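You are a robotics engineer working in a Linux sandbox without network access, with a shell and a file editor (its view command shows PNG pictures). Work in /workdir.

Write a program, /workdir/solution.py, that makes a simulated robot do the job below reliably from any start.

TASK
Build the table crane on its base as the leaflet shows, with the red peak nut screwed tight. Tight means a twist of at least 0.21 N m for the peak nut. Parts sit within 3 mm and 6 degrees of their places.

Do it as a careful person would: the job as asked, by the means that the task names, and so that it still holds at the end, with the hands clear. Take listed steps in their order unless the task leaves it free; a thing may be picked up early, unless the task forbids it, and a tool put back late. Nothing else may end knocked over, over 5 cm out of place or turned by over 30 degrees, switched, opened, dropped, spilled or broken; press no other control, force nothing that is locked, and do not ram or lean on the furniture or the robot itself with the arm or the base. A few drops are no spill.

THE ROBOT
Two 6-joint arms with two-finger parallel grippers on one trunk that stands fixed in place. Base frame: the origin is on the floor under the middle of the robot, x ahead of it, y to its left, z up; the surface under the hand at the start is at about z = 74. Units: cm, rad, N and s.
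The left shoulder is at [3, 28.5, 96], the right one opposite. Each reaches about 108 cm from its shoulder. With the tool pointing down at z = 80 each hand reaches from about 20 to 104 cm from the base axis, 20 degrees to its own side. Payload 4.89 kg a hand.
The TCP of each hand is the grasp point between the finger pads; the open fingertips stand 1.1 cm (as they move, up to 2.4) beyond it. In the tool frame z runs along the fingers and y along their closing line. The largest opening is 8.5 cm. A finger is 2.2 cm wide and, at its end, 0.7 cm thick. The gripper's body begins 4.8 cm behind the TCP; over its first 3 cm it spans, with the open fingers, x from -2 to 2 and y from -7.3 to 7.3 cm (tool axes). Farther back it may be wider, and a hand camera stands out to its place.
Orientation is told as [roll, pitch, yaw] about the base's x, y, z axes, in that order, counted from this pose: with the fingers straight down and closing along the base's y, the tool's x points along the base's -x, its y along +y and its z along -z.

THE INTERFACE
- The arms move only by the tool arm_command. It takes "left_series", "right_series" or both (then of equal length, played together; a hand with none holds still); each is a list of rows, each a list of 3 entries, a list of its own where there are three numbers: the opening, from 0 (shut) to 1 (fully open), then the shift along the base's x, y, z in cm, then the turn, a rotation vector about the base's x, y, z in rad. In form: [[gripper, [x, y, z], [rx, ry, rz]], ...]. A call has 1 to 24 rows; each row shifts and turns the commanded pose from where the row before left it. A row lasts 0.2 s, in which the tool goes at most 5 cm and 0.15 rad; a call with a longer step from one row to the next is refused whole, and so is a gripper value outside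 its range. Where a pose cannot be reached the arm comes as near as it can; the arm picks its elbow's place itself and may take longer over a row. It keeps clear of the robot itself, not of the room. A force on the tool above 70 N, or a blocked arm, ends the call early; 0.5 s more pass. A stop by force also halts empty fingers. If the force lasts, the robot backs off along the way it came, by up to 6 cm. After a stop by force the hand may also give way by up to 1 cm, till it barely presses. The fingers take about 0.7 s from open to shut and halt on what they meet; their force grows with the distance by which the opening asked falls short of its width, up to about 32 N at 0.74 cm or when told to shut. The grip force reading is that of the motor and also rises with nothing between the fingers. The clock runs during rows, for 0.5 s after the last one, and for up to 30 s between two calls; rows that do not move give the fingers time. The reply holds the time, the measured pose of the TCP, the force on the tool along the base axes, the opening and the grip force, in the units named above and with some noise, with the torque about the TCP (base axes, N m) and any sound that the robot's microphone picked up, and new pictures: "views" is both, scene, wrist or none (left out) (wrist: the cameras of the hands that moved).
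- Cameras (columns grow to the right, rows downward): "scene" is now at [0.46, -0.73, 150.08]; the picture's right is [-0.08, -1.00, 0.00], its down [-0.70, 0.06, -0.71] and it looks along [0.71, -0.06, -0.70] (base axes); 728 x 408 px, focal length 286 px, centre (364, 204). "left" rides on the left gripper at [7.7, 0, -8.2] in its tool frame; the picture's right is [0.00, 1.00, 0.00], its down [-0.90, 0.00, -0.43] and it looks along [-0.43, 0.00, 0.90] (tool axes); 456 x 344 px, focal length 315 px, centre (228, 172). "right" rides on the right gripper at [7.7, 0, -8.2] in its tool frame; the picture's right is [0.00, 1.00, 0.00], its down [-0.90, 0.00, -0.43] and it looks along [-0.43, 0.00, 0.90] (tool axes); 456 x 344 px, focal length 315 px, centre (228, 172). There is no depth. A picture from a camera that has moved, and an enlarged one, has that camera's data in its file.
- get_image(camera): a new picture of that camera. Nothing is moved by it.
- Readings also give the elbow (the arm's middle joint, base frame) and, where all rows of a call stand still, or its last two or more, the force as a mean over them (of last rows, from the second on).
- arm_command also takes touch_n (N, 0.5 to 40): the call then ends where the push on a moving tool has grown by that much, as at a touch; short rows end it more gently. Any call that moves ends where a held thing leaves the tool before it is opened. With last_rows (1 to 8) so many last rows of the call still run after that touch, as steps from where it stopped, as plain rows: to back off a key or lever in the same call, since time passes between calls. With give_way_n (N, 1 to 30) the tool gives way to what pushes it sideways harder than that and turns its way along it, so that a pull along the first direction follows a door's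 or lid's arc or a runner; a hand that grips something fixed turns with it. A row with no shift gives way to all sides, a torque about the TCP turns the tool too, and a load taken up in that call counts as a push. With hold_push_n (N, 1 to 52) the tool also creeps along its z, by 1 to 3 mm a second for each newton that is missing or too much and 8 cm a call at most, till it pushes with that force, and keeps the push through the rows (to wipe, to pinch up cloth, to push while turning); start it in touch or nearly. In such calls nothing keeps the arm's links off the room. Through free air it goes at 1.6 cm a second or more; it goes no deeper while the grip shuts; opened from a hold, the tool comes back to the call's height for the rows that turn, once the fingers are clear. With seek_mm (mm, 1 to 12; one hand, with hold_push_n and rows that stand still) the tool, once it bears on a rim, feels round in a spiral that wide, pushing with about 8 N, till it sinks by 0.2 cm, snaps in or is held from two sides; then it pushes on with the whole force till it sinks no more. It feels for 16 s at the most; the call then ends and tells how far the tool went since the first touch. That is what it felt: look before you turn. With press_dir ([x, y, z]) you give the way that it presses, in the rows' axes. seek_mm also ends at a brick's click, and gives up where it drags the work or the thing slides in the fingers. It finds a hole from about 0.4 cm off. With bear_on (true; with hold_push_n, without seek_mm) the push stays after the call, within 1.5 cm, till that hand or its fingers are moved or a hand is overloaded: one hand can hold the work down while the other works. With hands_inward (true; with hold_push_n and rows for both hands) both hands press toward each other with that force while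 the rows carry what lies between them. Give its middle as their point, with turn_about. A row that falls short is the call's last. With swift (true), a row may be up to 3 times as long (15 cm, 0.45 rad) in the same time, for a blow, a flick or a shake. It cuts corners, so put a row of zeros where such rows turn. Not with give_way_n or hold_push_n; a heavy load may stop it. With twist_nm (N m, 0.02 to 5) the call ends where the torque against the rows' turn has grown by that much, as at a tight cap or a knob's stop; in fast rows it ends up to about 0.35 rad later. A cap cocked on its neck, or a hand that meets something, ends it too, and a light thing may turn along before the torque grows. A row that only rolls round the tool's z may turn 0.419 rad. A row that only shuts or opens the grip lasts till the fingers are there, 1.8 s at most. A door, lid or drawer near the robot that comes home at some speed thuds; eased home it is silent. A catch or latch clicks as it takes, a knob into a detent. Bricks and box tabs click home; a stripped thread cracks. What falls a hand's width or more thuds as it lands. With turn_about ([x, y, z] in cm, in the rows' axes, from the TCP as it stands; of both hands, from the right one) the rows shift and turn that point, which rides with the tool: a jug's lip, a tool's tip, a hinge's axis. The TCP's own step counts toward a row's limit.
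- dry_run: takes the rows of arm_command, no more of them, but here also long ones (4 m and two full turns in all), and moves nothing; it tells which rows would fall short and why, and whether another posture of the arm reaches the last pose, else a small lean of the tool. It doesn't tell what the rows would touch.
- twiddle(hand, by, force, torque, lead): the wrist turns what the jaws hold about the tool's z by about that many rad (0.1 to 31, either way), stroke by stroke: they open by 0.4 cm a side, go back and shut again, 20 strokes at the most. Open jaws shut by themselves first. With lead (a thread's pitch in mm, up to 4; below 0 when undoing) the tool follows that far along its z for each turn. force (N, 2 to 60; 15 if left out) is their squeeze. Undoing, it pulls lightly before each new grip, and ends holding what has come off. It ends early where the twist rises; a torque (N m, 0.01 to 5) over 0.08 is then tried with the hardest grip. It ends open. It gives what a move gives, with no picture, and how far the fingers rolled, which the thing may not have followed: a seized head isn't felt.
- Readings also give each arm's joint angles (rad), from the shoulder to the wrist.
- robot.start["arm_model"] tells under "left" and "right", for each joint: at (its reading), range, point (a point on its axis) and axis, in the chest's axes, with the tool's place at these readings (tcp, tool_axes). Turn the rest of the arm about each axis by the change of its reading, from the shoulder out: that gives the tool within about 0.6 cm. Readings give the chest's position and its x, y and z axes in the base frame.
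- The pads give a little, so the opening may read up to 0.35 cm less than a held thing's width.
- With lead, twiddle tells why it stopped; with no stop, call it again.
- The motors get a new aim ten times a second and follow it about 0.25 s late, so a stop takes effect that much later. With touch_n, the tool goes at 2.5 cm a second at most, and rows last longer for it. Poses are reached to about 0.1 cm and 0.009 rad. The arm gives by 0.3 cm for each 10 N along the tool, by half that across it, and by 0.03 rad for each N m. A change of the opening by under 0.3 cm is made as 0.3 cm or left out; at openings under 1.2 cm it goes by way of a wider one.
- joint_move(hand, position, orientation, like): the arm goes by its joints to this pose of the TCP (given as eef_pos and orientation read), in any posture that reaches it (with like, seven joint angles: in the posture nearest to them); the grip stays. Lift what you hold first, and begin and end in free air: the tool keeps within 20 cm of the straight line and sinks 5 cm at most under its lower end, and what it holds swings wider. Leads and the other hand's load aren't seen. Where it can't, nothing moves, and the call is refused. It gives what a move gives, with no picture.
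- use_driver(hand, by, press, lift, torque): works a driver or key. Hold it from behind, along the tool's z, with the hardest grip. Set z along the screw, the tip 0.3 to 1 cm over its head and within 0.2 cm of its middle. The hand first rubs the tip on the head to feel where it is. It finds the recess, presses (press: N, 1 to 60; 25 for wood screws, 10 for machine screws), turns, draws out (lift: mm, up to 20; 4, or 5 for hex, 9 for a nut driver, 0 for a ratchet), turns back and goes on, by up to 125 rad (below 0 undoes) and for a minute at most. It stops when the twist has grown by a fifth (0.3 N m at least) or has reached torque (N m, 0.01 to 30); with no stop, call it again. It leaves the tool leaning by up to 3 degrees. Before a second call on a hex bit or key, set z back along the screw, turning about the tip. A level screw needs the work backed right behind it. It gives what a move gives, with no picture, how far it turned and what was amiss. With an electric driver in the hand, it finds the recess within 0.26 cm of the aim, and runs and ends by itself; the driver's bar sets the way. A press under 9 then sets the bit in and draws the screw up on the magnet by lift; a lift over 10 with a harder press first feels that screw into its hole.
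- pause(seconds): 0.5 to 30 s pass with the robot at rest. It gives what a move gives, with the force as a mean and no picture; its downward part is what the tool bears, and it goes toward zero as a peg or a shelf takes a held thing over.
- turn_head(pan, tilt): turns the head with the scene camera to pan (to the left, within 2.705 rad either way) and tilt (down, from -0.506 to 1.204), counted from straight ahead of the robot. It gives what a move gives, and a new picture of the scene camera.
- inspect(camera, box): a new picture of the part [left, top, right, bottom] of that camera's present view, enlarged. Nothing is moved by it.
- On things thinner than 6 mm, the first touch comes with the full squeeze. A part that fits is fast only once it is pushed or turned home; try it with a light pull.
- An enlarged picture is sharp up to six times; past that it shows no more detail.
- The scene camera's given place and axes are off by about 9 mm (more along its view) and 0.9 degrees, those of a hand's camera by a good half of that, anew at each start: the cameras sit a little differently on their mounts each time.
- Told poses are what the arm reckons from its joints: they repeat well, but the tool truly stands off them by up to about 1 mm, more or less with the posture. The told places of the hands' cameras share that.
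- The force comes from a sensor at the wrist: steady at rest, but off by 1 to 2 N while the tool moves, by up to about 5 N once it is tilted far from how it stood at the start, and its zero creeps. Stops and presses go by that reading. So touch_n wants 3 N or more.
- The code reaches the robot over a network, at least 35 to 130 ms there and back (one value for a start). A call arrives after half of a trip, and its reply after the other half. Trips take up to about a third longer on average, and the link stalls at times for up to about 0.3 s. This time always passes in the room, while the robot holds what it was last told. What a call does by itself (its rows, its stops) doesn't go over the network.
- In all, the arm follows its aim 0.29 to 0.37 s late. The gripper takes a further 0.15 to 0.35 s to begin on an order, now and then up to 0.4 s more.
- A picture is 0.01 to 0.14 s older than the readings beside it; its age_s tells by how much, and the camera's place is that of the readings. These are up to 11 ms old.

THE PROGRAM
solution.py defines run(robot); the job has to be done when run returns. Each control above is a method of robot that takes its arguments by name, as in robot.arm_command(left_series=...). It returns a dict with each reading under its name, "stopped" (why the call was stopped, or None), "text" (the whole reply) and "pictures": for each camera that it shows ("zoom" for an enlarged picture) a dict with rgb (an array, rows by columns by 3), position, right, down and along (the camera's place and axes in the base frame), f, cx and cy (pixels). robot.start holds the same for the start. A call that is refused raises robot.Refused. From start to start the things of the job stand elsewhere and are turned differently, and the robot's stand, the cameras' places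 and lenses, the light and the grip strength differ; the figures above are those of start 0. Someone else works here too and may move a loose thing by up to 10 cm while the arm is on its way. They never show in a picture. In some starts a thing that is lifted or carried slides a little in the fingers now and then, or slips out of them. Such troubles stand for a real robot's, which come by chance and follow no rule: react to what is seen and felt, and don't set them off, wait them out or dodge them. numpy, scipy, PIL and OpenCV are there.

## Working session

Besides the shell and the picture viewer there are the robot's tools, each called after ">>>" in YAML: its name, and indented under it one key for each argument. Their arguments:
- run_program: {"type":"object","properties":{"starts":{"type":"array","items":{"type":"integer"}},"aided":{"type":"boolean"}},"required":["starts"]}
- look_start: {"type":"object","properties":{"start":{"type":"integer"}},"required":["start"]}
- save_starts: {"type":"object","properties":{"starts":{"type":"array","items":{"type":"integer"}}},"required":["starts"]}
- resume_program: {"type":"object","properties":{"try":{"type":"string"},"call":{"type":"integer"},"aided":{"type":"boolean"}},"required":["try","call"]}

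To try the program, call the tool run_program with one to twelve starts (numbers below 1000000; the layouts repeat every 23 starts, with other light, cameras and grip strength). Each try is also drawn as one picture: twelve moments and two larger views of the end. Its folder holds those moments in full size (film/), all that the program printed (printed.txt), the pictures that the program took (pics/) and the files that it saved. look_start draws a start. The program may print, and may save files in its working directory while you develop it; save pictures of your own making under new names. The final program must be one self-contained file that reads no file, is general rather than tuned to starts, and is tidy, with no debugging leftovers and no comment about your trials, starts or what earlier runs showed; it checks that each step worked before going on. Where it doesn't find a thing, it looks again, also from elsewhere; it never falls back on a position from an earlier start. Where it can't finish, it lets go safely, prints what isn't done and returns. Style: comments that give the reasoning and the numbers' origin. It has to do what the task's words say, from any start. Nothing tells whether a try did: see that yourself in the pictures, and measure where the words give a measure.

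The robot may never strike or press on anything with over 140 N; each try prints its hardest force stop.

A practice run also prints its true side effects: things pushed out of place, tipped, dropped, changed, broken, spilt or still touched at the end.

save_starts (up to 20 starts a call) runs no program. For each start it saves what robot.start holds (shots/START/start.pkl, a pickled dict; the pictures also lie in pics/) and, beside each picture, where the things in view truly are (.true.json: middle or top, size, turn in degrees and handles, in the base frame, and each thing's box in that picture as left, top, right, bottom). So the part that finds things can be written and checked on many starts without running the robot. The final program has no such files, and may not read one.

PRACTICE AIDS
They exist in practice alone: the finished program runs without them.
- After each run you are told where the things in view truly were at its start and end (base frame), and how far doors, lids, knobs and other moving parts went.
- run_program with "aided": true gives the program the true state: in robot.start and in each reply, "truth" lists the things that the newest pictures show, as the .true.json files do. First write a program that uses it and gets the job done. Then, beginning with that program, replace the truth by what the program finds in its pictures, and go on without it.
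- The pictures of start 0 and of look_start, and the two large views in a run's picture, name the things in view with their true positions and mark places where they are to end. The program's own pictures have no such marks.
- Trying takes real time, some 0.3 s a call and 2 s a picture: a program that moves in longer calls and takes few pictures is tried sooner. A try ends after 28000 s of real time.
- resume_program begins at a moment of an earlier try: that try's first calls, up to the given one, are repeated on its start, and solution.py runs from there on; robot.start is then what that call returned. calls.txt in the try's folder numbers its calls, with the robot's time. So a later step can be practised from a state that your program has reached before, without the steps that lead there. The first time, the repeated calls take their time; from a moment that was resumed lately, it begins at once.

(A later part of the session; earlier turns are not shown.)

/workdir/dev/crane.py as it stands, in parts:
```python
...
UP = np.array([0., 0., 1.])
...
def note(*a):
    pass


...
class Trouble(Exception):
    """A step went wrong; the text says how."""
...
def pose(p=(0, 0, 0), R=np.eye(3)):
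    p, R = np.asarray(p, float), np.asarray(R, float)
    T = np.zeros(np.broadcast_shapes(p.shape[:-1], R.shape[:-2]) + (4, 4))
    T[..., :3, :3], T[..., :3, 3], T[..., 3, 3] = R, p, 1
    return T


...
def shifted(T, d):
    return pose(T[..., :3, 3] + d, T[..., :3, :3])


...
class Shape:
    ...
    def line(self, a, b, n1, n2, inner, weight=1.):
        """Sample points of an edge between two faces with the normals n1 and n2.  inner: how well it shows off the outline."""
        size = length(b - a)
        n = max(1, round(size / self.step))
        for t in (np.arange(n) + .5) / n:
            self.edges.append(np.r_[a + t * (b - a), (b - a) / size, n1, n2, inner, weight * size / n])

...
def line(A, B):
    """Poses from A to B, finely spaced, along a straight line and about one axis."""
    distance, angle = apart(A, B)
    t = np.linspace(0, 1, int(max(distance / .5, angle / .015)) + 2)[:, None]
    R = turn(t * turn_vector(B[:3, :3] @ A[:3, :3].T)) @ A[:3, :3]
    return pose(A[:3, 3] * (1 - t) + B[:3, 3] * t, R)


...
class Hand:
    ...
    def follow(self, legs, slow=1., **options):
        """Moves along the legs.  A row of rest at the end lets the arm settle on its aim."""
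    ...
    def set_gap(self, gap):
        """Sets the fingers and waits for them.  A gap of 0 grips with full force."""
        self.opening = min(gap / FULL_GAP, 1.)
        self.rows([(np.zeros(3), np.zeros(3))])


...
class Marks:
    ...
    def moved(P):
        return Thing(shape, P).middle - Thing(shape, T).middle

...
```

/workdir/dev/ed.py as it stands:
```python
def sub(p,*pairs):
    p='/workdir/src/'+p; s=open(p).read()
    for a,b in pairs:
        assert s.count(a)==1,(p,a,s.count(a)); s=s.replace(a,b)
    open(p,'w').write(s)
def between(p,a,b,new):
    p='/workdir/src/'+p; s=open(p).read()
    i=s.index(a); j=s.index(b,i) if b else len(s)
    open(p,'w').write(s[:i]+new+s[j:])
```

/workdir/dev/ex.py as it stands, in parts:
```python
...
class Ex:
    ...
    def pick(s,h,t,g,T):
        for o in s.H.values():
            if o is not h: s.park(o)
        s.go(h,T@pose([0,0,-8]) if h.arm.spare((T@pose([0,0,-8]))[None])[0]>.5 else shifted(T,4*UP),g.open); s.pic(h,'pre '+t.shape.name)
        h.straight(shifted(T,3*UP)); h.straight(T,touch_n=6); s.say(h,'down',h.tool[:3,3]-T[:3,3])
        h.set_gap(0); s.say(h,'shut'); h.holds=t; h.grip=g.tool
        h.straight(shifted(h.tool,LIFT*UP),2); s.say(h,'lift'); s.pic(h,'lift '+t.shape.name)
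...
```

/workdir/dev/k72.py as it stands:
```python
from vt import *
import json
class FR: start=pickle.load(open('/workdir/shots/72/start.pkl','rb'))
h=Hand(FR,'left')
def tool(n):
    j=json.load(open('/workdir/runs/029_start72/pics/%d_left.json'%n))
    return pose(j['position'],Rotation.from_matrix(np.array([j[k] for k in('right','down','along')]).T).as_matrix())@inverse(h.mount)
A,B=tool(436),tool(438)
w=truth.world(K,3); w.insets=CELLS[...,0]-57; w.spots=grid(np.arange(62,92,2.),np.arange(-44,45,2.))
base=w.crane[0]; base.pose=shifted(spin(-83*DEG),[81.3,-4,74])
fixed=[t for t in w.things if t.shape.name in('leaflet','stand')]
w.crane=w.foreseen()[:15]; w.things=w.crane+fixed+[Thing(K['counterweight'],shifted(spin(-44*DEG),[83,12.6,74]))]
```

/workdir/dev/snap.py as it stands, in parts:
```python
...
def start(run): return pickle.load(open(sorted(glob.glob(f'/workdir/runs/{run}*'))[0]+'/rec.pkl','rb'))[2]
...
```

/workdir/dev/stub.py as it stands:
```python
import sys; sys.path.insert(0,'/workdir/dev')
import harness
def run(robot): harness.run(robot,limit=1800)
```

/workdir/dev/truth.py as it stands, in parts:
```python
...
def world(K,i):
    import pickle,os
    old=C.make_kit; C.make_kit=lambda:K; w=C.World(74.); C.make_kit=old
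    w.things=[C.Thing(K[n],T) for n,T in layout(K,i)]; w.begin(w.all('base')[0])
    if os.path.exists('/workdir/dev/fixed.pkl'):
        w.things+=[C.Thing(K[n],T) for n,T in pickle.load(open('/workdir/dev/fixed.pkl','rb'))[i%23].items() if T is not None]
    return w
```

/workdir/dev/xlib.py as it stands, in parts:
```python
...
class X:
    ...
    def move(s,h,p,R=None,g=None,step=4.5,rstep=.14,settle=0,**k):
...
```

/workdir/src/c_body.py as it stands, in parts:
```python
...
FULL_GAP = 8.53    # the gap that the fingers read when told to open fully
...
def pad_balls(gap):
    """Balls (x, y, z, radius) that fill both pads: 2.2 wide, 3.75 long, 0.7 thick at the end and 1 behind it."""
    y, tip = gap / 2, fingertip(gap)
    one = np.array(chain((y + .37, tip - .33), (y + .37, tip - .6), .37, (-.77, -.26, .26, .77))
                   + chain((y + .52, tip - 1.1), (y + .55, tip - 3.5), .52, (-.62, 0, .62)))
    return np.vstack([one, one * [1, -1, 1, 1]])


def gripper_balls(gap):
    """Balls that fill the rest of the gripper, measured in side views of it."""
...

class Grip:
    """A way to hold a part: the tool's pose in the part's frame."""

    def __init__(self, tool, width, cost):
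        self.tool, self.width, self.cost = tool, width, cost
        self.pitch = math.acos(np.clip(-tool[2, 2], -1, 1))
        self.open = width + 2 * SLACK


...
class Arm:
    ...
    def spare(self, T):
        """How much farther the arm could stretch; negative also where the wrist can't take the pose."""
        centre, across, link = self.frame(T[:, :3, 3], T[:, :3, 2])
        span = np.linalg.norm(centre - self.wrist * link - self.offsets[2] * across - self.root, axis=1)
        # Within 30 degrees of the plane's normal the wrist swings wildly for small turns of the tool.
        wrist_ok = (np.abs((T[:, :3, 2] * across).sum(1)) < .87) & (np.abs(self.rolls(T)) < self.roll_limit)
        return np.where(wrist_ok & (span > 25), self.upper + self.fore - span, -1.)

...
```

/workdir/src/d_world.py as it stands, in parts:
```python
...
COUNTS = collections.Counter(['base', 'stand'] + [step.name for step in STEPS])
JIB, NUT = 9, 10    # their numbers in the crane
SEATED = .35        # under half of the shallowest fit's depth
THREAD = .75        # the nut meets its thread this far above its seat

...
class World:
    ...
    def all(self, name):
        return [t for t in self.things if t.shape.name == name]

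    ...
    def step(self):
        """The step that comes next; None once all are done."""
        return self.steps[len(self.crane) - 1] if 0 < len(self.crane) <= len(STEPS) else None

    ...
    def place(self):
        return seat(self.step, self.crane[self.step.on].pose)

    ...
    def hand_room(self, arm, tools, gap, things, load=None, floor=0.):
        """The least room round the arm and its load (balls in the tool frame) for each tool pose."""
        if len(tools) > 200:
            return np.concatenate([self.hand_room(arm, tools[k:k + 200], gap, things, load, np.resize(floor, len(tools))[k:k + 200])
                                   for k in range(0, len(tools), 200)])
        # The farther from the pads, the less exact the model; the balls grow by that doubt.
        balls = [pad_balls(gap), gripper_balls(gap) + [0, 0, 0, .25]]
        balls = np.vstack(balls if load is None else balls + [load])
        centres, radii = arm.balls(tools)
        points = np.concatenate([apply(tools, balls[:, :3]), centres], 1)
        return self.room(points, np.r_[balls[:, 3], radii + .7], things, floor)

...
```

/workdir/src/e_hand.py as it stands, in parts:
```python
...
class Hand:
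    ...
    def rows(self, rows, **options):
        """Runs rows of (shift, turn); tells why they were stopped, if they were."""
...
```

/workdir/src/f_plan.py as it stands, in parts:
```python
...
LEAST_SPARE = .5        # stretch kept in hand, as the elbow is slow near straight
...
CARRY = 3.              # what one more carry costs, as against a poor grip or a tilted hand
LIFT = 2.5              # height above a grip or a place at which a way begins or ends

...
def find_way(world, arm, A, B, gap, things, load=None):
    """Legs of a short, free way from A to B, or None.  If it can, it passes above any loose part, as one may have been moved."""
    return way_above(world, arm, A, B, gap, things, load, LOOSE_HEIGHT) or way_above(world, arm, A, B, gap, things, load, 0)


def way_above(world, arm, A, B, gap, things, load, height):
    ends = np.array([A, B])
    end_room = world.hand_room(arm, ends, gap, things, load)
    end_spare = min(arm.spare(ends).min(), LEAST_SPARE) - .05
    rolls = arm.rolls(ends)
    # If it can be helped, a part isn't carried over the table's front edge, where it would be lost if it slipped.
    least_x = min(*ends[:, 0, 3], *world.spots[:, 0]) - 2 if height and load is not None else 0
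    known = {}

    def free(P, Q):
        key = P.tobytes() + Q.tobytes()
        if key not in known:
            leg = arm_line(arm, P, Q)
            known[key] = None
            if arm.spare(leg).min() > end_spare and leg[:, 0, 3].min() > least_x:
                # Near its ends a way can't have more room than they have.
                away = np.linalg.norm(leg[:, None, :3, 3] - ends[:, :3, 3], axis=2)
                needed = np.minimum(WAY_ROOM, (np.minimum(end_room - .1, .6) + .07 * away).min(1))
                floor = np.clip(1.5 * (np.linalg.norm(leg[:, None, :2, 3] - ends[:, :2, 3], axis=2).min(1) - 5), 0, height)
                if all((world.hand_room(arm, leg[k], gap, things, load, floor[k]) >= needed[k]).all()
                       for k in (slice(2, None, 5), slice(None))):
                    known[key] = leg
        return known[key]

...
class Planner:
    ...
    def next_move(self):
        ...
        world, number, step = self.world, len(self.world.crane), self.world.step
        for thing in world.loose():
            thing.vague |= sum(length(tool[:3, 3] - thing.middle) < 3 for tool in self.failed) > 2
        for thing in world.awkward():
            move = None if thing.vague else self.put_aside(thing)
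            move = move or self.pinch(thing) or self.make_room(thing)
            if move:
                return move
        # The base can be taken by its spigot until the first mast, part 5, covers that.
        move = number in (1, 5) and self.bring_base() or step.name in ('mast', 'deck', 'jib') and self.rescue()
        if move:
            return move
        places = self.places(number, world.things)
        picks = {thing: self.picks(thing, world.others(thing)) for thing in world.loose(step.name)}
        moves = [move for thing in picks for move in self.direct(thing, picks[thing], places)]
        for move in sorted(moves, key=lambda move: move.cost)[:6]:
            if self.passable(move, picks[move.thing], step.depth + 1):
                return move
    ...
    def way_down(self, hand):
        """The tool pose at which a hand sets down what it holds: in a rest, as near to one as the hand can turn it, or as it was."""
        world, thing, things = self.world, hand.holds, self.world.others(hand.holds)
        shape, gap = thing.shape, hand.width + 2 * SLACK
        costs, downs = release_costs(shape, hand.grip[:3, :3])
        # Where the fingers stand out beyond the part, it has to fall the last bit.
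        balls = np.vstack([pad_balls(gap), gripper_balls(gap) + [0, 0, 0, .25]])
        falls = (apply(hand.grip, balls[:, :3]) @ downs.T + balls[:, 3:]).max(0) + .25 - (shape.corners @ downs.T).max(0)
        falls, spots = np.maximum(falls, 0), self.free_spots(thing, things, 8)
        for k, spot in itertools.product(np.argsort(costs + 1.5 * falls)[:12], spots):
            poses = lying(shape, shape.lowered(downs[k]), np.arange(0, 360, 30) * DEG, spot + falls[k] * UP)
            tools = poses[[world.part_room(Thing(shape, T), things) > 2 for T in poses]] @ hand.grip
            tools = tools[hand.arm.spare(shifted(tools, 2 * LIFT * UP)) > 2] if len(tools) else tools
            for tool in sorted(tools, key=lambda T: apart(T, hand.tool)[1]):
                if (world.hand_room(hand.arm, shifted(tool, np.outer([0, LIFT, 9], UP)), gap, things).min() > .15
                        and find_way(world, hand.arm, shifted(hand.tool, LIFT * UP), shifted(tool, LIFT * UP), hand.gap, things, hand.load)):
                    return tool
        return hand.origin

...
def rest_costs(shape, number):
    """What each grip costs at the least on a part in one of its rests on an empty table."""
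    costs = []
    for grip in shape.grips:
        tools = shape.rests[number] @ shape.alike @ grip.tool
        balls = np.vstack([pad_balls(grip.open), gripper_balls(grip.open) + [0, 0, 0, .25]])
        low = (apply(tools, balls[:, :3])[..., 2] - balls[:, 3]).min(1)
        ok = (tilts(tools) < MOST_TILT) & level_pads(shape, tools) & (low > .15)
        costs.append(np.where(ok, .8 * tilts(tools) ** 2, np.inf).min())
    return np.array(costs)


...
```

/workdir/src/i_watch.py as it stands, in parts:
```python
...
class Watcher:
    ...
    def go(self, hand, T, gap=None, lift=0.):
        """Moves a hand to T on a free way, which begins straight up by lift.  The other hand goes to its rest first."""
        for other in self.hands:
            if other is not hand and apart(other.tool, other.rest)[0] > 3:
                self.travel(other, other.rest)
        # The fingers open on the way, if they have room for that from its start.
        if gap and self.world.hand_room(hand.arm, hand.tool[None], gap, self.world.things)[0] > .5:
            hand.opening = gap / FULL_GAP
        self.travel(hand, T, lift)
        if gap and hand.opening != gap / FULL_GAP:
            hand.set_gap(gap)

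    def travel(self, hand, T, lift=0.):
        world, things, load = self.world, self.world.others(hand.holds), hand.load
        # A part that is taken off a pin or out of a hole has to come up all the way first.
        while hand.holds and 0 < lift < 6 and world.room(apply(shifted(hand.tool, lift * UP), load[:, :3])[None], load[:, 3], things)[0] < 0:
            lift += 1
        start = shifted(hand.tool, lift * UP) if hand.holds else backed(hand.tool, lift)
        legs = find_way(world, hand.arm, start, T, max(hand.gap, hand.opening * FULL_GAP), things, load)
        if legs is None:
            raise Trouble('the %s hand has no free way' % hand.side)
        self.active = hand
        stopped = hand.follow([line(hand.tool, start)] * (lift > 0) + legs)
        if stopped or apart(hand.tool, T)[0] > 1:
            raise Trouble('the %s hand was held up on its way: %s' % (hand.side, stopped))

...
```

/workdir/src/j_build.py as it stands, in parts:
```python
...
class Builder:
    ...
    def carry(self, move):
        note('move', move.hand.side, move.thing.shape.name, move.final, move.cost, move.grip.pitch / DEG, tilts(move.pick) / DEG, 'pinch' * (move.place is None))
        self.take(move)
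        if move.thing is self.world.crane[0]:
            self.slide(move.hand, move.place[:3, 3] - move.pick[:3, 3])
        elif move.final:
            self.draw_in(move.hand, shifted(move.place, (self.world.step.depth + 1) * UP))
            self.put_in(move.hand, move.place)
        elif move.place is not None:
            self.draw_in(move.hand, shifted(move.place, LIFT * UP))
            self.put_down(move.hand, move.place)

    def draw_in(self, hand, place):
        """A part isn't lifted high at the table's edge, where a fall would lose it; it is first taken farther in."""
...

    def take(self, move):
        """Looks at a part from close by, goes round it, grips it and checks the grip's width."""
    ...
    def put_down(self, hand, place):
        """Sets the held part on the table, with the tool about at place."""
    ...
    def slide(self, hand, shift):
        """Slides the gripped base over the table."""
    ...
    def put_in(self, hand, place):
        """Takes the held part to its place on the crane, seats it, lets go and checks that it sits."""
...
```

```bash
cd /workdir && cat dev/ed.py && python - <<'EOF'
import sys; sys.path.insert(0,'dev')
from ed import sub
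sub('src/c_body.py',
("""class Grip:
""","""def hand_balls(gaps):
    \"\"\"Balls that cover the gripper at one gap, or all that its fingers sweep between two.\"\"\"
    low, high = np.min(gaps), np.max(gaps)
    # The farther from the pads, the less exact the model; the balls grow by that doubt.
    balls = np.vstack([part for gap in np.linspace(high, low, 1 + math.ceil((high - low - .2) / 1.6))
                       for part in (pad_balls(gap), gripper_balls(gap) + [0, 0, 0, .25])])
    return np.unique(balls, axis=0) if high > low else balls


class Grip:
"""))
sub('src/d_world.py',
("""        \"\"\"The least room round the arm and its load (balls in the tool frame) for each tool pose.\"\"\"""",
 """        \"\"\"The least room round the arm and its load (balls in the tool frame) for each tool pose.  gap may be a range.\"\"\""""),
("""        # The farther from the pads, the less exact the model; the balls grow by that doubt.
        balls = [pad_balls(gap), gripper_balls(gap) + [0, 0, 0, .25]]
        balls = np.vstack(balls if load is None else balls + [load])
""","""        balls = hand_balls(gap) if load is None else np.vstack([hand_balls(gap), load])
"""))
sub('src/f_plan.py',
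("""LIFT = 2.5 ""","""SAG = 1.                # with the room on a way, this covers a part's slide in the fingers of 1.5 cm
LIFT = 2.5 """),
("""    \"\"\"Legs of a short, free way from A to B, or None.  If it can, it passes above any loose part, as one may have been moved.\"\"\"
""","""    \"\"\"Legs of a short, free way from A to B, or None.

    If it can, it passes above any loose part, as one may have been moved, and allows for a held part to slide or slip out.
    \"\"\"
"""),
("""    ends = np.array([A, B])
    end_room = world.hand_room(arm, ends, gap, things, load)
    end_spare = min(arm.spare(ends).min(), LEAST_SPARE) - .05
    rolls = arm.rolls(ends)
    # If it can be helped, a part isn't carried over the table's front edge, where it would be lost if it slipped.
    least_x = min(*ends[:, 0, 3], *world.spots[:, 0]) - 2 if height and load is not None else 0
    known = {}
""","""    ends, wary = np.array([A, B]), bool(height) and load is not None

    def rooms(tools, floor=0.):
        return np.array([world.hand_room(arm, shifted(tools, -sag * UP), gap, things, load, floor - sag) for sag in [0] + [SAG] * wary])

    end_room, end_spare = rooms(ends)[:, None], min(arm.spare(ends).min(), LEAST_SPARE) - .05
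    rolls = arm.rolls(ends)
    # A part that slipped out beyond the table's front edge would be lost.
    least_x = min(*ends[:, 0, 3], *world.spots[:, 0]) - 2 if wary else 0
    known = {}
"""),
("""(np.minimum(end_room - .1, .6) + .07 * away).min(1))""","""(np.minimum(end_room - .1, .6) + .07 * away).min(2))"""),
("""                if all((world.hand_room(arm, leg[k], gap, things, load, floor[k]) >= needed[k]).all()
                       for k in (slice(2, None, 5), slice(None))):
""","""                if all((rooms(leg[k], floor[k]) >= needed[:, k]).all() for k in (slice(2, None, 5), slice(None))):
"""),
("""        balls = np.vstack([pad_balls(gap), gripper_balls(gap) + [0, 0, 0, .25]])
        falls""","""        balls = hand_balls(gap)
        falls"""),
("""        balls = np.vstack([pad_balls(grip.open), gripper_balls(grip.open) + [0, 0, 0, .25]])
""","""        balls = hand_balls(grip.open)
"""))
sub('src/i_watch.py',
("""        # The fingers open on the way, if they have room for that from its start.
        if gap and self.world.hand_room(hand.arm, hand.tool[None], gap, self.world.things)[0] > .5:
            hand.opening = gap / FULL_GAP
        self.travel(hand, T, lift)
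        if gap and hand.opening != gap / FULL_GAP:
            hand.set_gap(gap)
""","""        if gap and hand.opening != gap / FULL_GAP:
            # The fingers take their new gap on the way if both its ends have room for that; else at the end that has.
            here, there = self.world.hand_room(hand.arm, np.array([hand.tool, T]), (hand.gap, gap), self.world.things) > .7
            if here and there:
                hand.opening = gap / FULL_GAP
            elif here:
                hand.set_gap(gap)
        self.travel(hand, T, lift)
        if gap and hand.opening != gap / FULL_GAP:
            hand.set_gap(gap)
"""),
("""        legs = find_way(world, hand.arm, start, T, max(hand.gap, hand.opening * FULL_GAP), things, load)
        if legs is None:
            raise Trouble('the %s hand has no free way' % hand.side)
        self.active = hand
        stopped = hand.follow([line(hand.tool, start)] * (lift > 0) + legs)
""","""        # The fingers answer up to 0.75 s late, so anywhere on the way they may have any gap from the old one to the new.
        gaps = hand.gap if hand.holds else (hand.gap, hand.opening * FULL_GAP)
        legs = find_way(world, hand.arm, start, T, gaps, things, load)
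        if legs is None:
            raise Trouble('the %s hand has no free way' % hand.side)
        self.active = hand
        # At full speed the lagging arm cuts corners by up to 1 cm, and the least knock would topple the tower.
        room = world.hand_room(hand.arm, np.concatenate(legs), gaps, world.crane[MAST + 1:], load, -99).min()
        note('way', len(legs), room, gaps)
        stopped = hand.follow([line(hand.tool, start)] * (lift > 0) + legs, np.interp(room, [1.5, 3], [2, 1]))
"""))
sub('src/d_world.py',("JIB, NUT = 9, 10    # their numbers in the crane\nSEATED = .35        #","MAST, JIB, NUT = 5, 9, 10    # the numbers in the crane of the first mast, the jib and the nut\nSEATED = .35    #"),("THREAD = .75        #","THREAD = .75    #"))
sub('src/f_plan.py',("until the first mast, part 5, covers that.","until the first mast covers that."),("number in (1, 5) and","number in (1, MAST) and"))
sub('src/j_build.py',
("""        self.take(move)
        if move.thing is self.world.crane[0]:
            self.slide(move.hand, move.place[:3, 3] - move.pick[:3, 3])
        elif move.final:
            self.draw_in(move.hand, shifted(move.place, (self.world.step.depth + 1) * UP))
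            self.put_in(move.hand, move.place)
        elif move.place is not None:
            self.draw_in(move.hand, shifted(move.place, LIFT * UP))
            self.put_down(move.hand, move.place)
""","""        hand = move.hand
        self.take(move)
        if move.thing is self.world.crane[0]:
            self.slide(hand, move.place[:3, 3] - move.pick[:3, 3])
        elif move.place is None or move.final and hand.gap > move.grip.width + .12:
            # A part that reads too wide has jammed askew between the pads.  Like a pinched one, it needs a new grip.
            self.put_down(hand, self.planner.way_down(hand))
        elif move.final:
            self.draw_in(hand, shifted(move.place, (self.world.step.depth + 1) * UP))
            self.put_in(hand, move.place)
        else:
            self.draw_in(hand, shifted(move.place, LIFT * UP))
            self.put_down(hand, move.place)
"""))
EOF
./build.sh; grep -n "set_gap\|\.opening" src/*.py; grep -n "\.go(" src/*.py | cut -c1-190
```

```text
def sub(p,*pairs):
    p='/workdir/src/'+p; s=open(p).read()
    for a,b in pairs:
        assert s.count(a)==1,(p,a,s.count(a)); s=s.replace(a,b)
    open(p,'w').write(s)
def between(p,a,b,new):
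    p='/workdir/src/'+p; s=open(p).read()
    i=s.index(a); j=s.index(b,i) if b else len(s)
    open(p,'w').write(s[:i]+new+s[j:])
src/e_hand.py:37:        self.opening = 1.
src/e_hand.py:65:        series = [[self.opening, [float(x) for x in shift], [float(x) for x in angle]] for shift, angle in rows]
src/e_hand.py:92:    def set_gap(self, gap):
src/e_hand.py:94:        self.opening = min(gap / FULL_GAP, 1.)
src/i_watch.py:22:            hand.opening = gap / FULL_GAP
src/i_watch.py:24:        if gap and hand.opening != gap / FULL_GAP:
src/i_watch.py:25:            hand.set_gap(gap)
src/i_watch.py:33:        legs = find_way(world, hand.arm, start, T, max(hand.gap, hand.opening * FULL_GAP), things, load)
src/j_build.py:116:        hand.set_gap(0)
src/j_build.py:129:        hand.set_gap(max(grip.open, hand.gap + 2 * SLACK))
src/j_build.py:165:        hand.set_gap(hand.width + 2 * SLACK)
src/j_build.py:169:        gap = hand.opening * FULL_GAP
src/j_build.py:369:            hand.opening = hand.gap / FULL_GAP
src/j_build.py:400:            hand.set_gap(0)
src/i_watch.py:59:            self.go(hand, min(tools, key=lambda T: apart(T, wanted)[1]), FULL_GAP)
src/i_watch.py:68:        self.go(hand, max(tools, key=lambda T: min(abs(unit((T @ hand.mount)[:3, 3] - point) @ axis), .7) - .15 * apart(T, hand.tool)[1]), FULL_GAP)
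src/i_watch.py:91:                self.go(hand, T, FULL_GAP)
src/j_build.py:105:        watcher.go(hand, watcher.vantage(hand, move.pick, grip.open, thing, apply(move.pick, [[0, 0, 1]])[0], (6, 9)), grip.open)
src/j_build.py:151:            self.watcher.go(hand, above)
src/j_build.py:170:        self.watcher.go(hand, self.watcher.vantage(hand, hand.tool, gap, thing, thing.middle, (6, 9)), lift=LIFT)
src/j_build.py:184:            watcher.go(hand, watcher.backdrop(hand), lift=LIFT)
src/j_build.py:196:        watcher.go(hand, shifted(place, LIFT * UP), lift=LIFT)
src/j_build.py:205:            watcher.go(hand, shifted(place, LIFT * UP))
src/j_build.py:245:            watcher.go(hand, above, lift=lift)
src/j_build.py:262:                watcher.go(hand, shifted(tool, clear * UP))
src/j_build.py:350:        watcher.go(hand, shifted(self.aim, 5 * UP), grip.open)
src/j_build.py:419:                self.watcher.go(hand, hand.rest, lift=LIFT)Traceback (most recent call last):
  File "<stdin>", line 3, in <module>
  File "/workdir/dev/ed.py", line 2, in sub
    p='/workdir/src/'+p; s=open(p).read()
                           ~~~~^^^
FileNotFoundError: [Errno 2] No such file or directory: '/workdir/src/src/c_body.py'
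```

```bash
cd /workdir && python - <<'EOF'
import sys; sys.path.insert(0,'dev')
from ed import sub
sub('c_body.py',
("""class Grip:
""","""def hand_balls(gaps):
    \"\"\"Balls that cover the gripper at one gap, or all that its fingers sweep between two.\"\"\"
    low, high = np.min(gaps), np.max(gaps)
    # The farther from the pads, the less exact the model; the balls grow by that doubt.
    balls = np.vstack([part for gap in np.linspace(high, low, 1 + math.ceil((high - low - .2) / 1.6))
                       for part in (pad_balls(gap), gripper_balls(gap) + [0, 0, 0, .25])])
    return np.unique(balls, axis=0) if high > low else balls


class Grip:
"""))
sub('d_world.py',
("""        \"\"\"The least room round the arm and its load (balls in the tool frame) for each tool pose.\"\"\"""",
 """        \"\"\"The least room round the arm and its load (balls in the tool frame) for each tool pose.  gap may be a range.\"\"\""""),
("""        # The farther from the pads, the less exact the model; the balls grow by that doubt.
        balls = [pad_balls(gap), gripper_balls(gap) + [0, 0, 0, .25]]
        balls = np.vstack(balls if load is None else balls + [load])
""","""        balls = hand_balls(gap) if load is None else np.vstack([hand_balls(gap), load])
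"""))
sub('f_plan.py',
("""LIFT = 2.5 ""","""SAG = 1.                # with the room on a way, this allows for a part that slides 1.5 cm in the fingers
LIFT = 2.5 """),
("""    \"\"\"Legs of a short, free way from A to B, or None.  If it can, it passes above any loose part, as one may have been moved.\"\"\"
""","""    \"\"\"Legs of a short, free way from A to B, or None.

    If it can, it passes above any loose part, as one may have been moved, and allows for a held part that slides or slips out.
    \"\"\"
"""),
("""    ends = np.array([A, B])
    end_room = world.hand_room(arm, ends, gap, things, load)
    end_spare = min(arm.spare(ends).min(), LEAST_SPARE) - .05
    rolls = arm.rolls(ends)
    # If it can be helped, a part isn't carried over the table's front edge, where it would be lost if it slipped.
    least_x = min(*ends[:, 0, 3], *world.spots[:, 0]) - 2 if height and load is not None else 0
    known = {}
""","""    ends, wary = np.array([A, B]), bool(height) and load is not None

    def rooms(tools, floor=0.):
        return np.array([world.hand_room(arm, shifted(tools, -sag * UP), gap, things, load, floor - sag) for sag in [0] + [SAG] * wary])

    end_room, end_spare = rooms(ends)[:, None], min(arm.spare(ends).min(), LEAST_SPARE) - .05
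    rolls = arm.rolls(ends)
    # A part that slipped out beyond the table's front edge would be lost.
    least_x = min(*ends[:, 0, 3], *world.spots[:, 0]) - 2 if wary else 0
    known = {}
"""),
("""(np.minimum(end_room - .1, .6) + .07 * away).min(1))""","""(np.minimum(end_room - .1, .6) + .07 * away).min(2))"""),
("""                if all((world.hand_room(arm, leg[k], gap, things, load, floor[k]) >= needed[k]).all()
                       for k in (slice(2, None, 5), slice(None))):
""","""                if all((rooms(leg[k], floor[k]) >= needed[:, k]).all() for k in (slice(2, None, 5), slice(None))):
"""),
("""        balls = np.vstack([pad_balls(gap), gripper_balls(gap) + [0, 0, 0, .25]])
        falls""","""        balls = hand_balls(gap)
        falls"""),
("""        balls = np.vstack([pad_balls(grip.open), gripper_balls(grip.open) + [0, 0, 0, .25]])
""","""        balls = hand_balls(grip.open)
"""))
sub('i_watch.py',
("""        # The fingers open on the way, if they have room for that from its start.
        if gap and self.world.hand_room(hand.arm, hand.tool[None], gap, self.world.things)[0] > .5:
            hand.opening = gap / FULL_GAP
        self.travel(hand, T, lift)
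""","""        if gap and hand.opening != gap / FULL_GAP:
            # The fingers take their new gap on the way if both its ends have room for that; else at the end that has.
            here, there = self.world.hand_room(hand.arm, np.array([hand.tool, T]), (hand.gap, gap), self.world.things) > .7
            if here and there:
                hand.opening = gap / FULL_GAP
            elif here:
                hand.set_gap(gap)
        self.travel(hand, T, lift)
"""),
("""        legs = find_way(world, hand.arm, start, T, max(hand.gap, hand.opening * FULL_GAP), things, load)
        if legs is None:
            raise Trouble('the %s hand has no free way' % hand.side)
        self.active = hand
        stopped = hand.follow([line(hand.tool, start)] * (lift > 0) + legs)
""","""        # The fingers answer up to 0.75 s late, so anywhere on the way they may have any gap from the old one to the new.
        gaps = hand.gap if hand.holds else (hand.gap, hand.opening * FULL_GAP)
        legs = find_way(world, hand.arm, start, T, gaps, things, load)
        if legs is None:
            raise Trouble('the %s hand has no free way' % hand.side)
        self.active = hand
        # At full speed the lagging arm cuts corners by up to 1 cm, and the least knock would topple the tower.
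        room = world.hand_room(hand.arm, np.concatenate(legs), gaps, world.crane[MAST + 1:], load, -99).min()
        note('way', len(legs), room, gaps)
        stopped = hand.follow([line(hand.tool, start)] * (lift > 0) + legs, np.interp(room, [1.5, 3], [2, 1]))
"""))
sub('d_world.py',("JIB, NUT = 9, 10    # their numbers in the crane\nSEATED = .35        #","MAST, JIB, NUT = 5, 9, 10    # the numbers in the crane of the first mast, the jib and the nut\nSEATED = .35                 #"),("THREAD = .75        #","THREAD = .75                 #"))
sub('f_plan.py',("until the first mast, part 5, covers that.","until the first mast covers that."),("number in (1, 5) and","number in (1, MAST) and"))
sub('j_build.py',
("""        self.take(move)
        if move.thing is self.world.crane[0]:
            self.slide(move.hand, move.place[:3, 3] - move.pick[:3, 3])
        elif move.final:
            self.draw_in(move.hand, shifted(move.place, (self.world.step.depth + 1) * UP))
            self.put_in(move.hand, move.place)
        elif move.place is not None:
            self.draw_in(move.hand, shifted(move.place, LIFT * UP))
            self.put_down(move.hand, move.place)
""","""        hand = move.hand
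        self.take(move)
        if move.thing is self.world.crane[0]:
            self.slide(hand, move.place[:3, 3] - move.pick[:3, 3])
        elif move.place is None or move.final and hand.gap > move.grip.width + .12:
            # A part that reads too wide has jammed askew between the pads.  Like a pinched one, it needs a new grip.
            self.put_down(hand, self.planner.way_down(hand))
        elif move.final:
            self.draw_in(hand, shifted(move.place, (self.world.step.depth + 1) * UP))
            self.put_in(hand, move.place)
        else:
            self.draw_in(hand, shifted(move.place, LIFT * UP))
            self.put_down(hand, move.place)
"""))
EOF
./build.sh; grep -n "\[5\|5:\|, 5)" src/i_watch.py src/j_build.py src/f_plan.py; ./x.sh <<'EOF'
from k72 import *
for gaps in(FULL_GAP,(FULL_GAP,3.8)):
    t0=time.time(); legs=find_way(w,h.arm,A,B,gaps,w.things)
    print(gaps,len(hand_balls(gaps)),len(legs),[l[-1,:3,3] for l in legs],w.hand_room(h.arm,np.concatenate(legs),(FULL_GAP,3.8),w.crane[6:],None,-99).min(),time.time()-t0)
print([len(hand_balls(g)) for g in(3.,(3,3.05),(3,3.3),(0,0),(0,8.53))])
EOF
```

```text
src/i_watch.py:147:        if apart(one, other)[0] > .45:
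src/i_watch.py:194:                if rating(T, sight) > GOOD + .15:
src/i_watch.py:237:        if score > GOOD + .05:
src/i_watch.py:336:                if world.part_room(Thing(shape, T), world.things) > -.45:
src/i_watch.py:353:                yield part.pose[2, 3] + top[2] + top[5], np.linalg.norm(CELLS[..., None, :] - part.balls[0][0, ::3, :2], axis=3).min(2) < 2
src/j_build.py:135:        if twins and error < .5:
src/j_build.py:332:            if rival[0] > score + .05:
src/f_plan.py:66:                if all((rooms(leg[k], floor[k]) >= needed[:, k]).all() for k in (slice(2, None, 5), slice(None))):
src/f_plan.py:222:            if number > len(world.crane) and length(thing.middle - self.cleared.get(thing, 0)) > .5:
src/f_plan.py:305:            found = self.options(thing.shape, thing.pose, things, rolls=np.arange(-15, 16, 5) * DEG)
src/f_plan.py:356:                    if world.part_room(Thing(shape, T), then) < 1.5:
8.53 179 1 [array([82.382, 13.376, 83.888])] 0.21107264749108412 0.019463300704956055
(8.53, 3.8) 617 2 [array([74.646, 11.146, 97.413]), array([82.382, 13.376, 83.888])] 1.9637393750235494 1.0100071430206299
[179, 179, 325, 179, 1055]
```

```bash
cd /workdir && python - <<'EOF'
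import sys; sys.path.insert(0,'dev')
from ed import sub,between
between('c_body.py','def hand_balls(gaps):','class Grip:','''def hand_balls(gap):
    """Balls that cover the gripper.  The farther from the pads, the less exact the model; the balls grow by that doubt."""
    return np.vstack([pad_balls(gap), gripper_balls(gap) + [0, 0, 0, .25]])


''')
sub('d_world.py',("for each tool pose.  gap may be a range.","for each tool pose."))
between('i_watch.py','        if gap and hand.opening != gap / FULL_GAP:\n            # The fingers take','    def travel(','''        # A way holds for one gap only, so the fingers change it at rest: before the way if they have room there, else after it.
        if gap and min(self.world.hand_room(hand.arm, hand.tool[None], g, self.world.things)[0] for g in np.linspace(hand.gap, gap, 5)) > .5:
            hand.set_gap(gap)
        self.travel(hand, T, lift)
        if gap:
            hand.set_gap(gap)

''')
sub('i_watch.py',("""        # The fingers answer up to 0.75 s late, so anywhere on the way they may have any gap from the old one to the new.
        gaps = hand.gap if hand.holds else (hand.gap, hand.opening * FULL_GAP)
        legs = find_way(world, hand.arm, start, T, gaps, things, load)
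""","""        legs = find_way(world, hand.arm, start, T, hand.gap, things, load)
"""),("np.concatenate(legs), gaps,","np.concatenate(legs), hand.gap,"),("len(legs), room, gaps)","len(legs), room, hand.gap)"))
sub('e_hand.py',("""        self.opening = min(gap / FULL_GAP, 1.)
        self.rows([(np.zeros(3), np.zeros(3))])
""","""        opening = min(gap / FULL_GAP, 1.)
        if opening != self.opening:
            self.opening = opening
            self.rows([(np.zeros(3), np.zeros(3))])
"""))
EOF
./build.sh; sed -n 14,46p src/i_watch.py; ./x.sh <<'EOF'
from k72 import *
for gaps in(3.8,):
    t0=time.time(); legs=find_way(w,h.arm,A,B,gaps,w.things)
    print(gaps,len(legs),[l[-1,:3,3] for l in legs],w.hand_room(h.arm,np.concatenate(legs),3.8,w.crane[6:],None,-99).min(),time.time()-t0)
EOF
timeout 500 dev/mocks.sh 0.1 0.1 3:1 14:2; grep -h " way " runs/mock_3_1/notes.txt runs/mock_14_2/notes.txt | awk '{n[$5]++; if($6<2.9)s++} END{for(k in n)print k,n[k]; print "slow",s}'
```

```text
    def go(self, hand, T, gap=None, lift=0.):
        """Moves a hand to T on a free way, which begins straight up by lift.  The other hand goes to its rest first."""
        for other in self.hands:
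            if other is not hand and apart(other.tool, other.rest)[0] > 3:
                self.travel(other, other.rest)
        # A way holds for one gap only, so the fingers change it at rest: before the way if they have room there, else after it.
        if gap and min(self.world.hand_room(hand.arm, hand.tool[None], g, self.world.things)[0] for g in np.linspace(hand.gap, gap, 5)) > .5:
            hand.set_gap(gap)
        self.travel(hand, T, lift)
        if gap:
            hand.set_gap(gap)

    def travel(self, hand, T, lift=0.):
        world, things, load = self.world, self.world.others(hand.holds), hand.load
        # A part that is taken off a pin or out of a hole has to come up all the way first.
        while hand.holds and 0 < lift < 6 and world.room(apply(shifted(hand.tool, lift * UP), load[:, :3])[None], load[:, 3], things)[0] < 0:
            lift += 1
        start = shifted(hand.tool, lift * UP) if hand.holds else backed(hand.tool, lift)
        legs = find_way(world, hand.arm, start, T, hand.gap, things, load)
        if legs is None:
            raise Trouble('the %s hand has no free way' % hand.side)
        self.active = hand
        # At full speed the lagging arm cuts corners by up to 1 cm, and the least knock would topple the tower.
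        room = world.hand_room(hand.arm, np.concatenate(legs), hand.gap, world.crane[MAST + 1:], load, -99).min()
        note('way', len(legs), room, hand.gap)
        stopped = hand.follow([line(hand.tool, start)] * (lift > 0) + legs, np.interp(room, [1.5, 3], [2, 1]))
        if stopped or apart(hand.tool, T)[0] > 1:
            raise Trouble('the %s hand was held up on its way: %s' % (hand.side, stopped))

    def outlooks(self, hand, point, distance):
        """The free tool poses from which a hand's camera sees a point at a distance."""
        world, arm = self.world, hand.arm
3.8 2 [array([ 82.382,  13.376, 102.   ]), array([82.382, 13.376, 83.888])] 1.5667899070020732 0.027701854705810547
== 3:1
143 248s Step 7: the mast has left the fingers.
329 754s Step 12: the cab is not as wide between the fingers as it should be.
361 814s Step 13: the hook is no longer where it was.
429 953s Step 15: the counterweight is no longer where it was.
460 1005s The crane is built and its nut is tight.
calls 461 t 1009.5500000000338 cpu 141 real 138 MB 616
MOCK 3 1 built 15 rolled 37.5
== 14:2
112 187s Step 6: the mast is no longer where it was.
182 325s Step 9: the jib is no longer where it was.
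256 608s Step 11: the winch is no longer where it was.
385 826s The crane is built and its nut is tight.
calls 386 t 830.2500000000218 cpu 124 real 125 MB 568
MOCK 14 2 built 15 rolled 37.5
1 235
2 26
3 22
4 2
5 1
slow 89
```

```bash
cd /workdir && (timeout 560 python dev/t8.py 0 2 4 7 10 13 15 18 > /tmp/t8a.txt 2>&1 &  timeout 560 python dev/t8.py 1 3 6 9 11 12 14 16 19 > /tmp/t8b.txt 2>&1; wait); cat /tmp/t8a.txt /tmp/t8b.txt | sed 's/<[^>]*>//g' | cut -c1-60; grep -c "FAIL\|NOWAY" /tmp/t8a.txt /tmp/t8b.txt; cp dev/stub.py solution.py; rm -rf keep/src_030; cp -r src keep/src_030
```

```text
0 n=17 24s max 7: Lslab Lslab Lslab Lslab  Lmast Rmast Rmast
2 n=19 32s max 7: Rslab  Rslab Lslab Lslab Rmast Rmast Rmast
4 n=17 22s max 5: Rslab Lslab Lslab Lslab *Rjib(1.6 p40 t40)
7 n=16 18s max 6:  Rslab Lslab Rslab Lslab  Rmast Rmast Rmas
10 n=21 33s max 6: *Lbase[89  6]>[83 10] Rslab(1.6 p30 t30) 
13 n=17 21s max 5: Lslab  Lslab Lslab Lslab Rmast Rmast Rmas
15 n=18 29s max 8: Lslab Lslab Lslab  Lslab *Rnut(5.0 p90 t1
18 n=18 29s max 8:  Rslab Lslab Lslab Lslab *Lcoun(1.2 p40 t
1 n=18 37s max 12: Rslab  Rslab Rslab  Lslab *Rhook(2.0 p80 
3 n=18 32s max 7: *Rbase[83 -4]>[81 -4]  Rslab  Lslab Rslab 
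6 n=18 32s max 8: Lslab Lslab Lslab Lslab Lmast Rmast Rmast 
9 n=18 24s max 6: Lslab  Rslab Lslab Rslab  Rmast  Rmast Rma
11 n=17 24s max 7:  Lslab Lslab Rslab  Rslab Rmast Rmast  Rm
12 n=18 25s max 6:  Rslab  Lslab  Rslab Lslab  Lmast Rmast R
14 n=17 28s max 7: Lslab Lslab Lslab Lslab Rmast Rmast Rmast
16 n=17 26s max 6: Lslab Lslab Lslab Lslab Rmast Rmast Rmast
19 n=17 21s max 6: Lslab Lslab Lslab Lslab  Rmast Rmast  Rma
/tmp/t8a.txt:0
/tmp/t8b.txt:0
```

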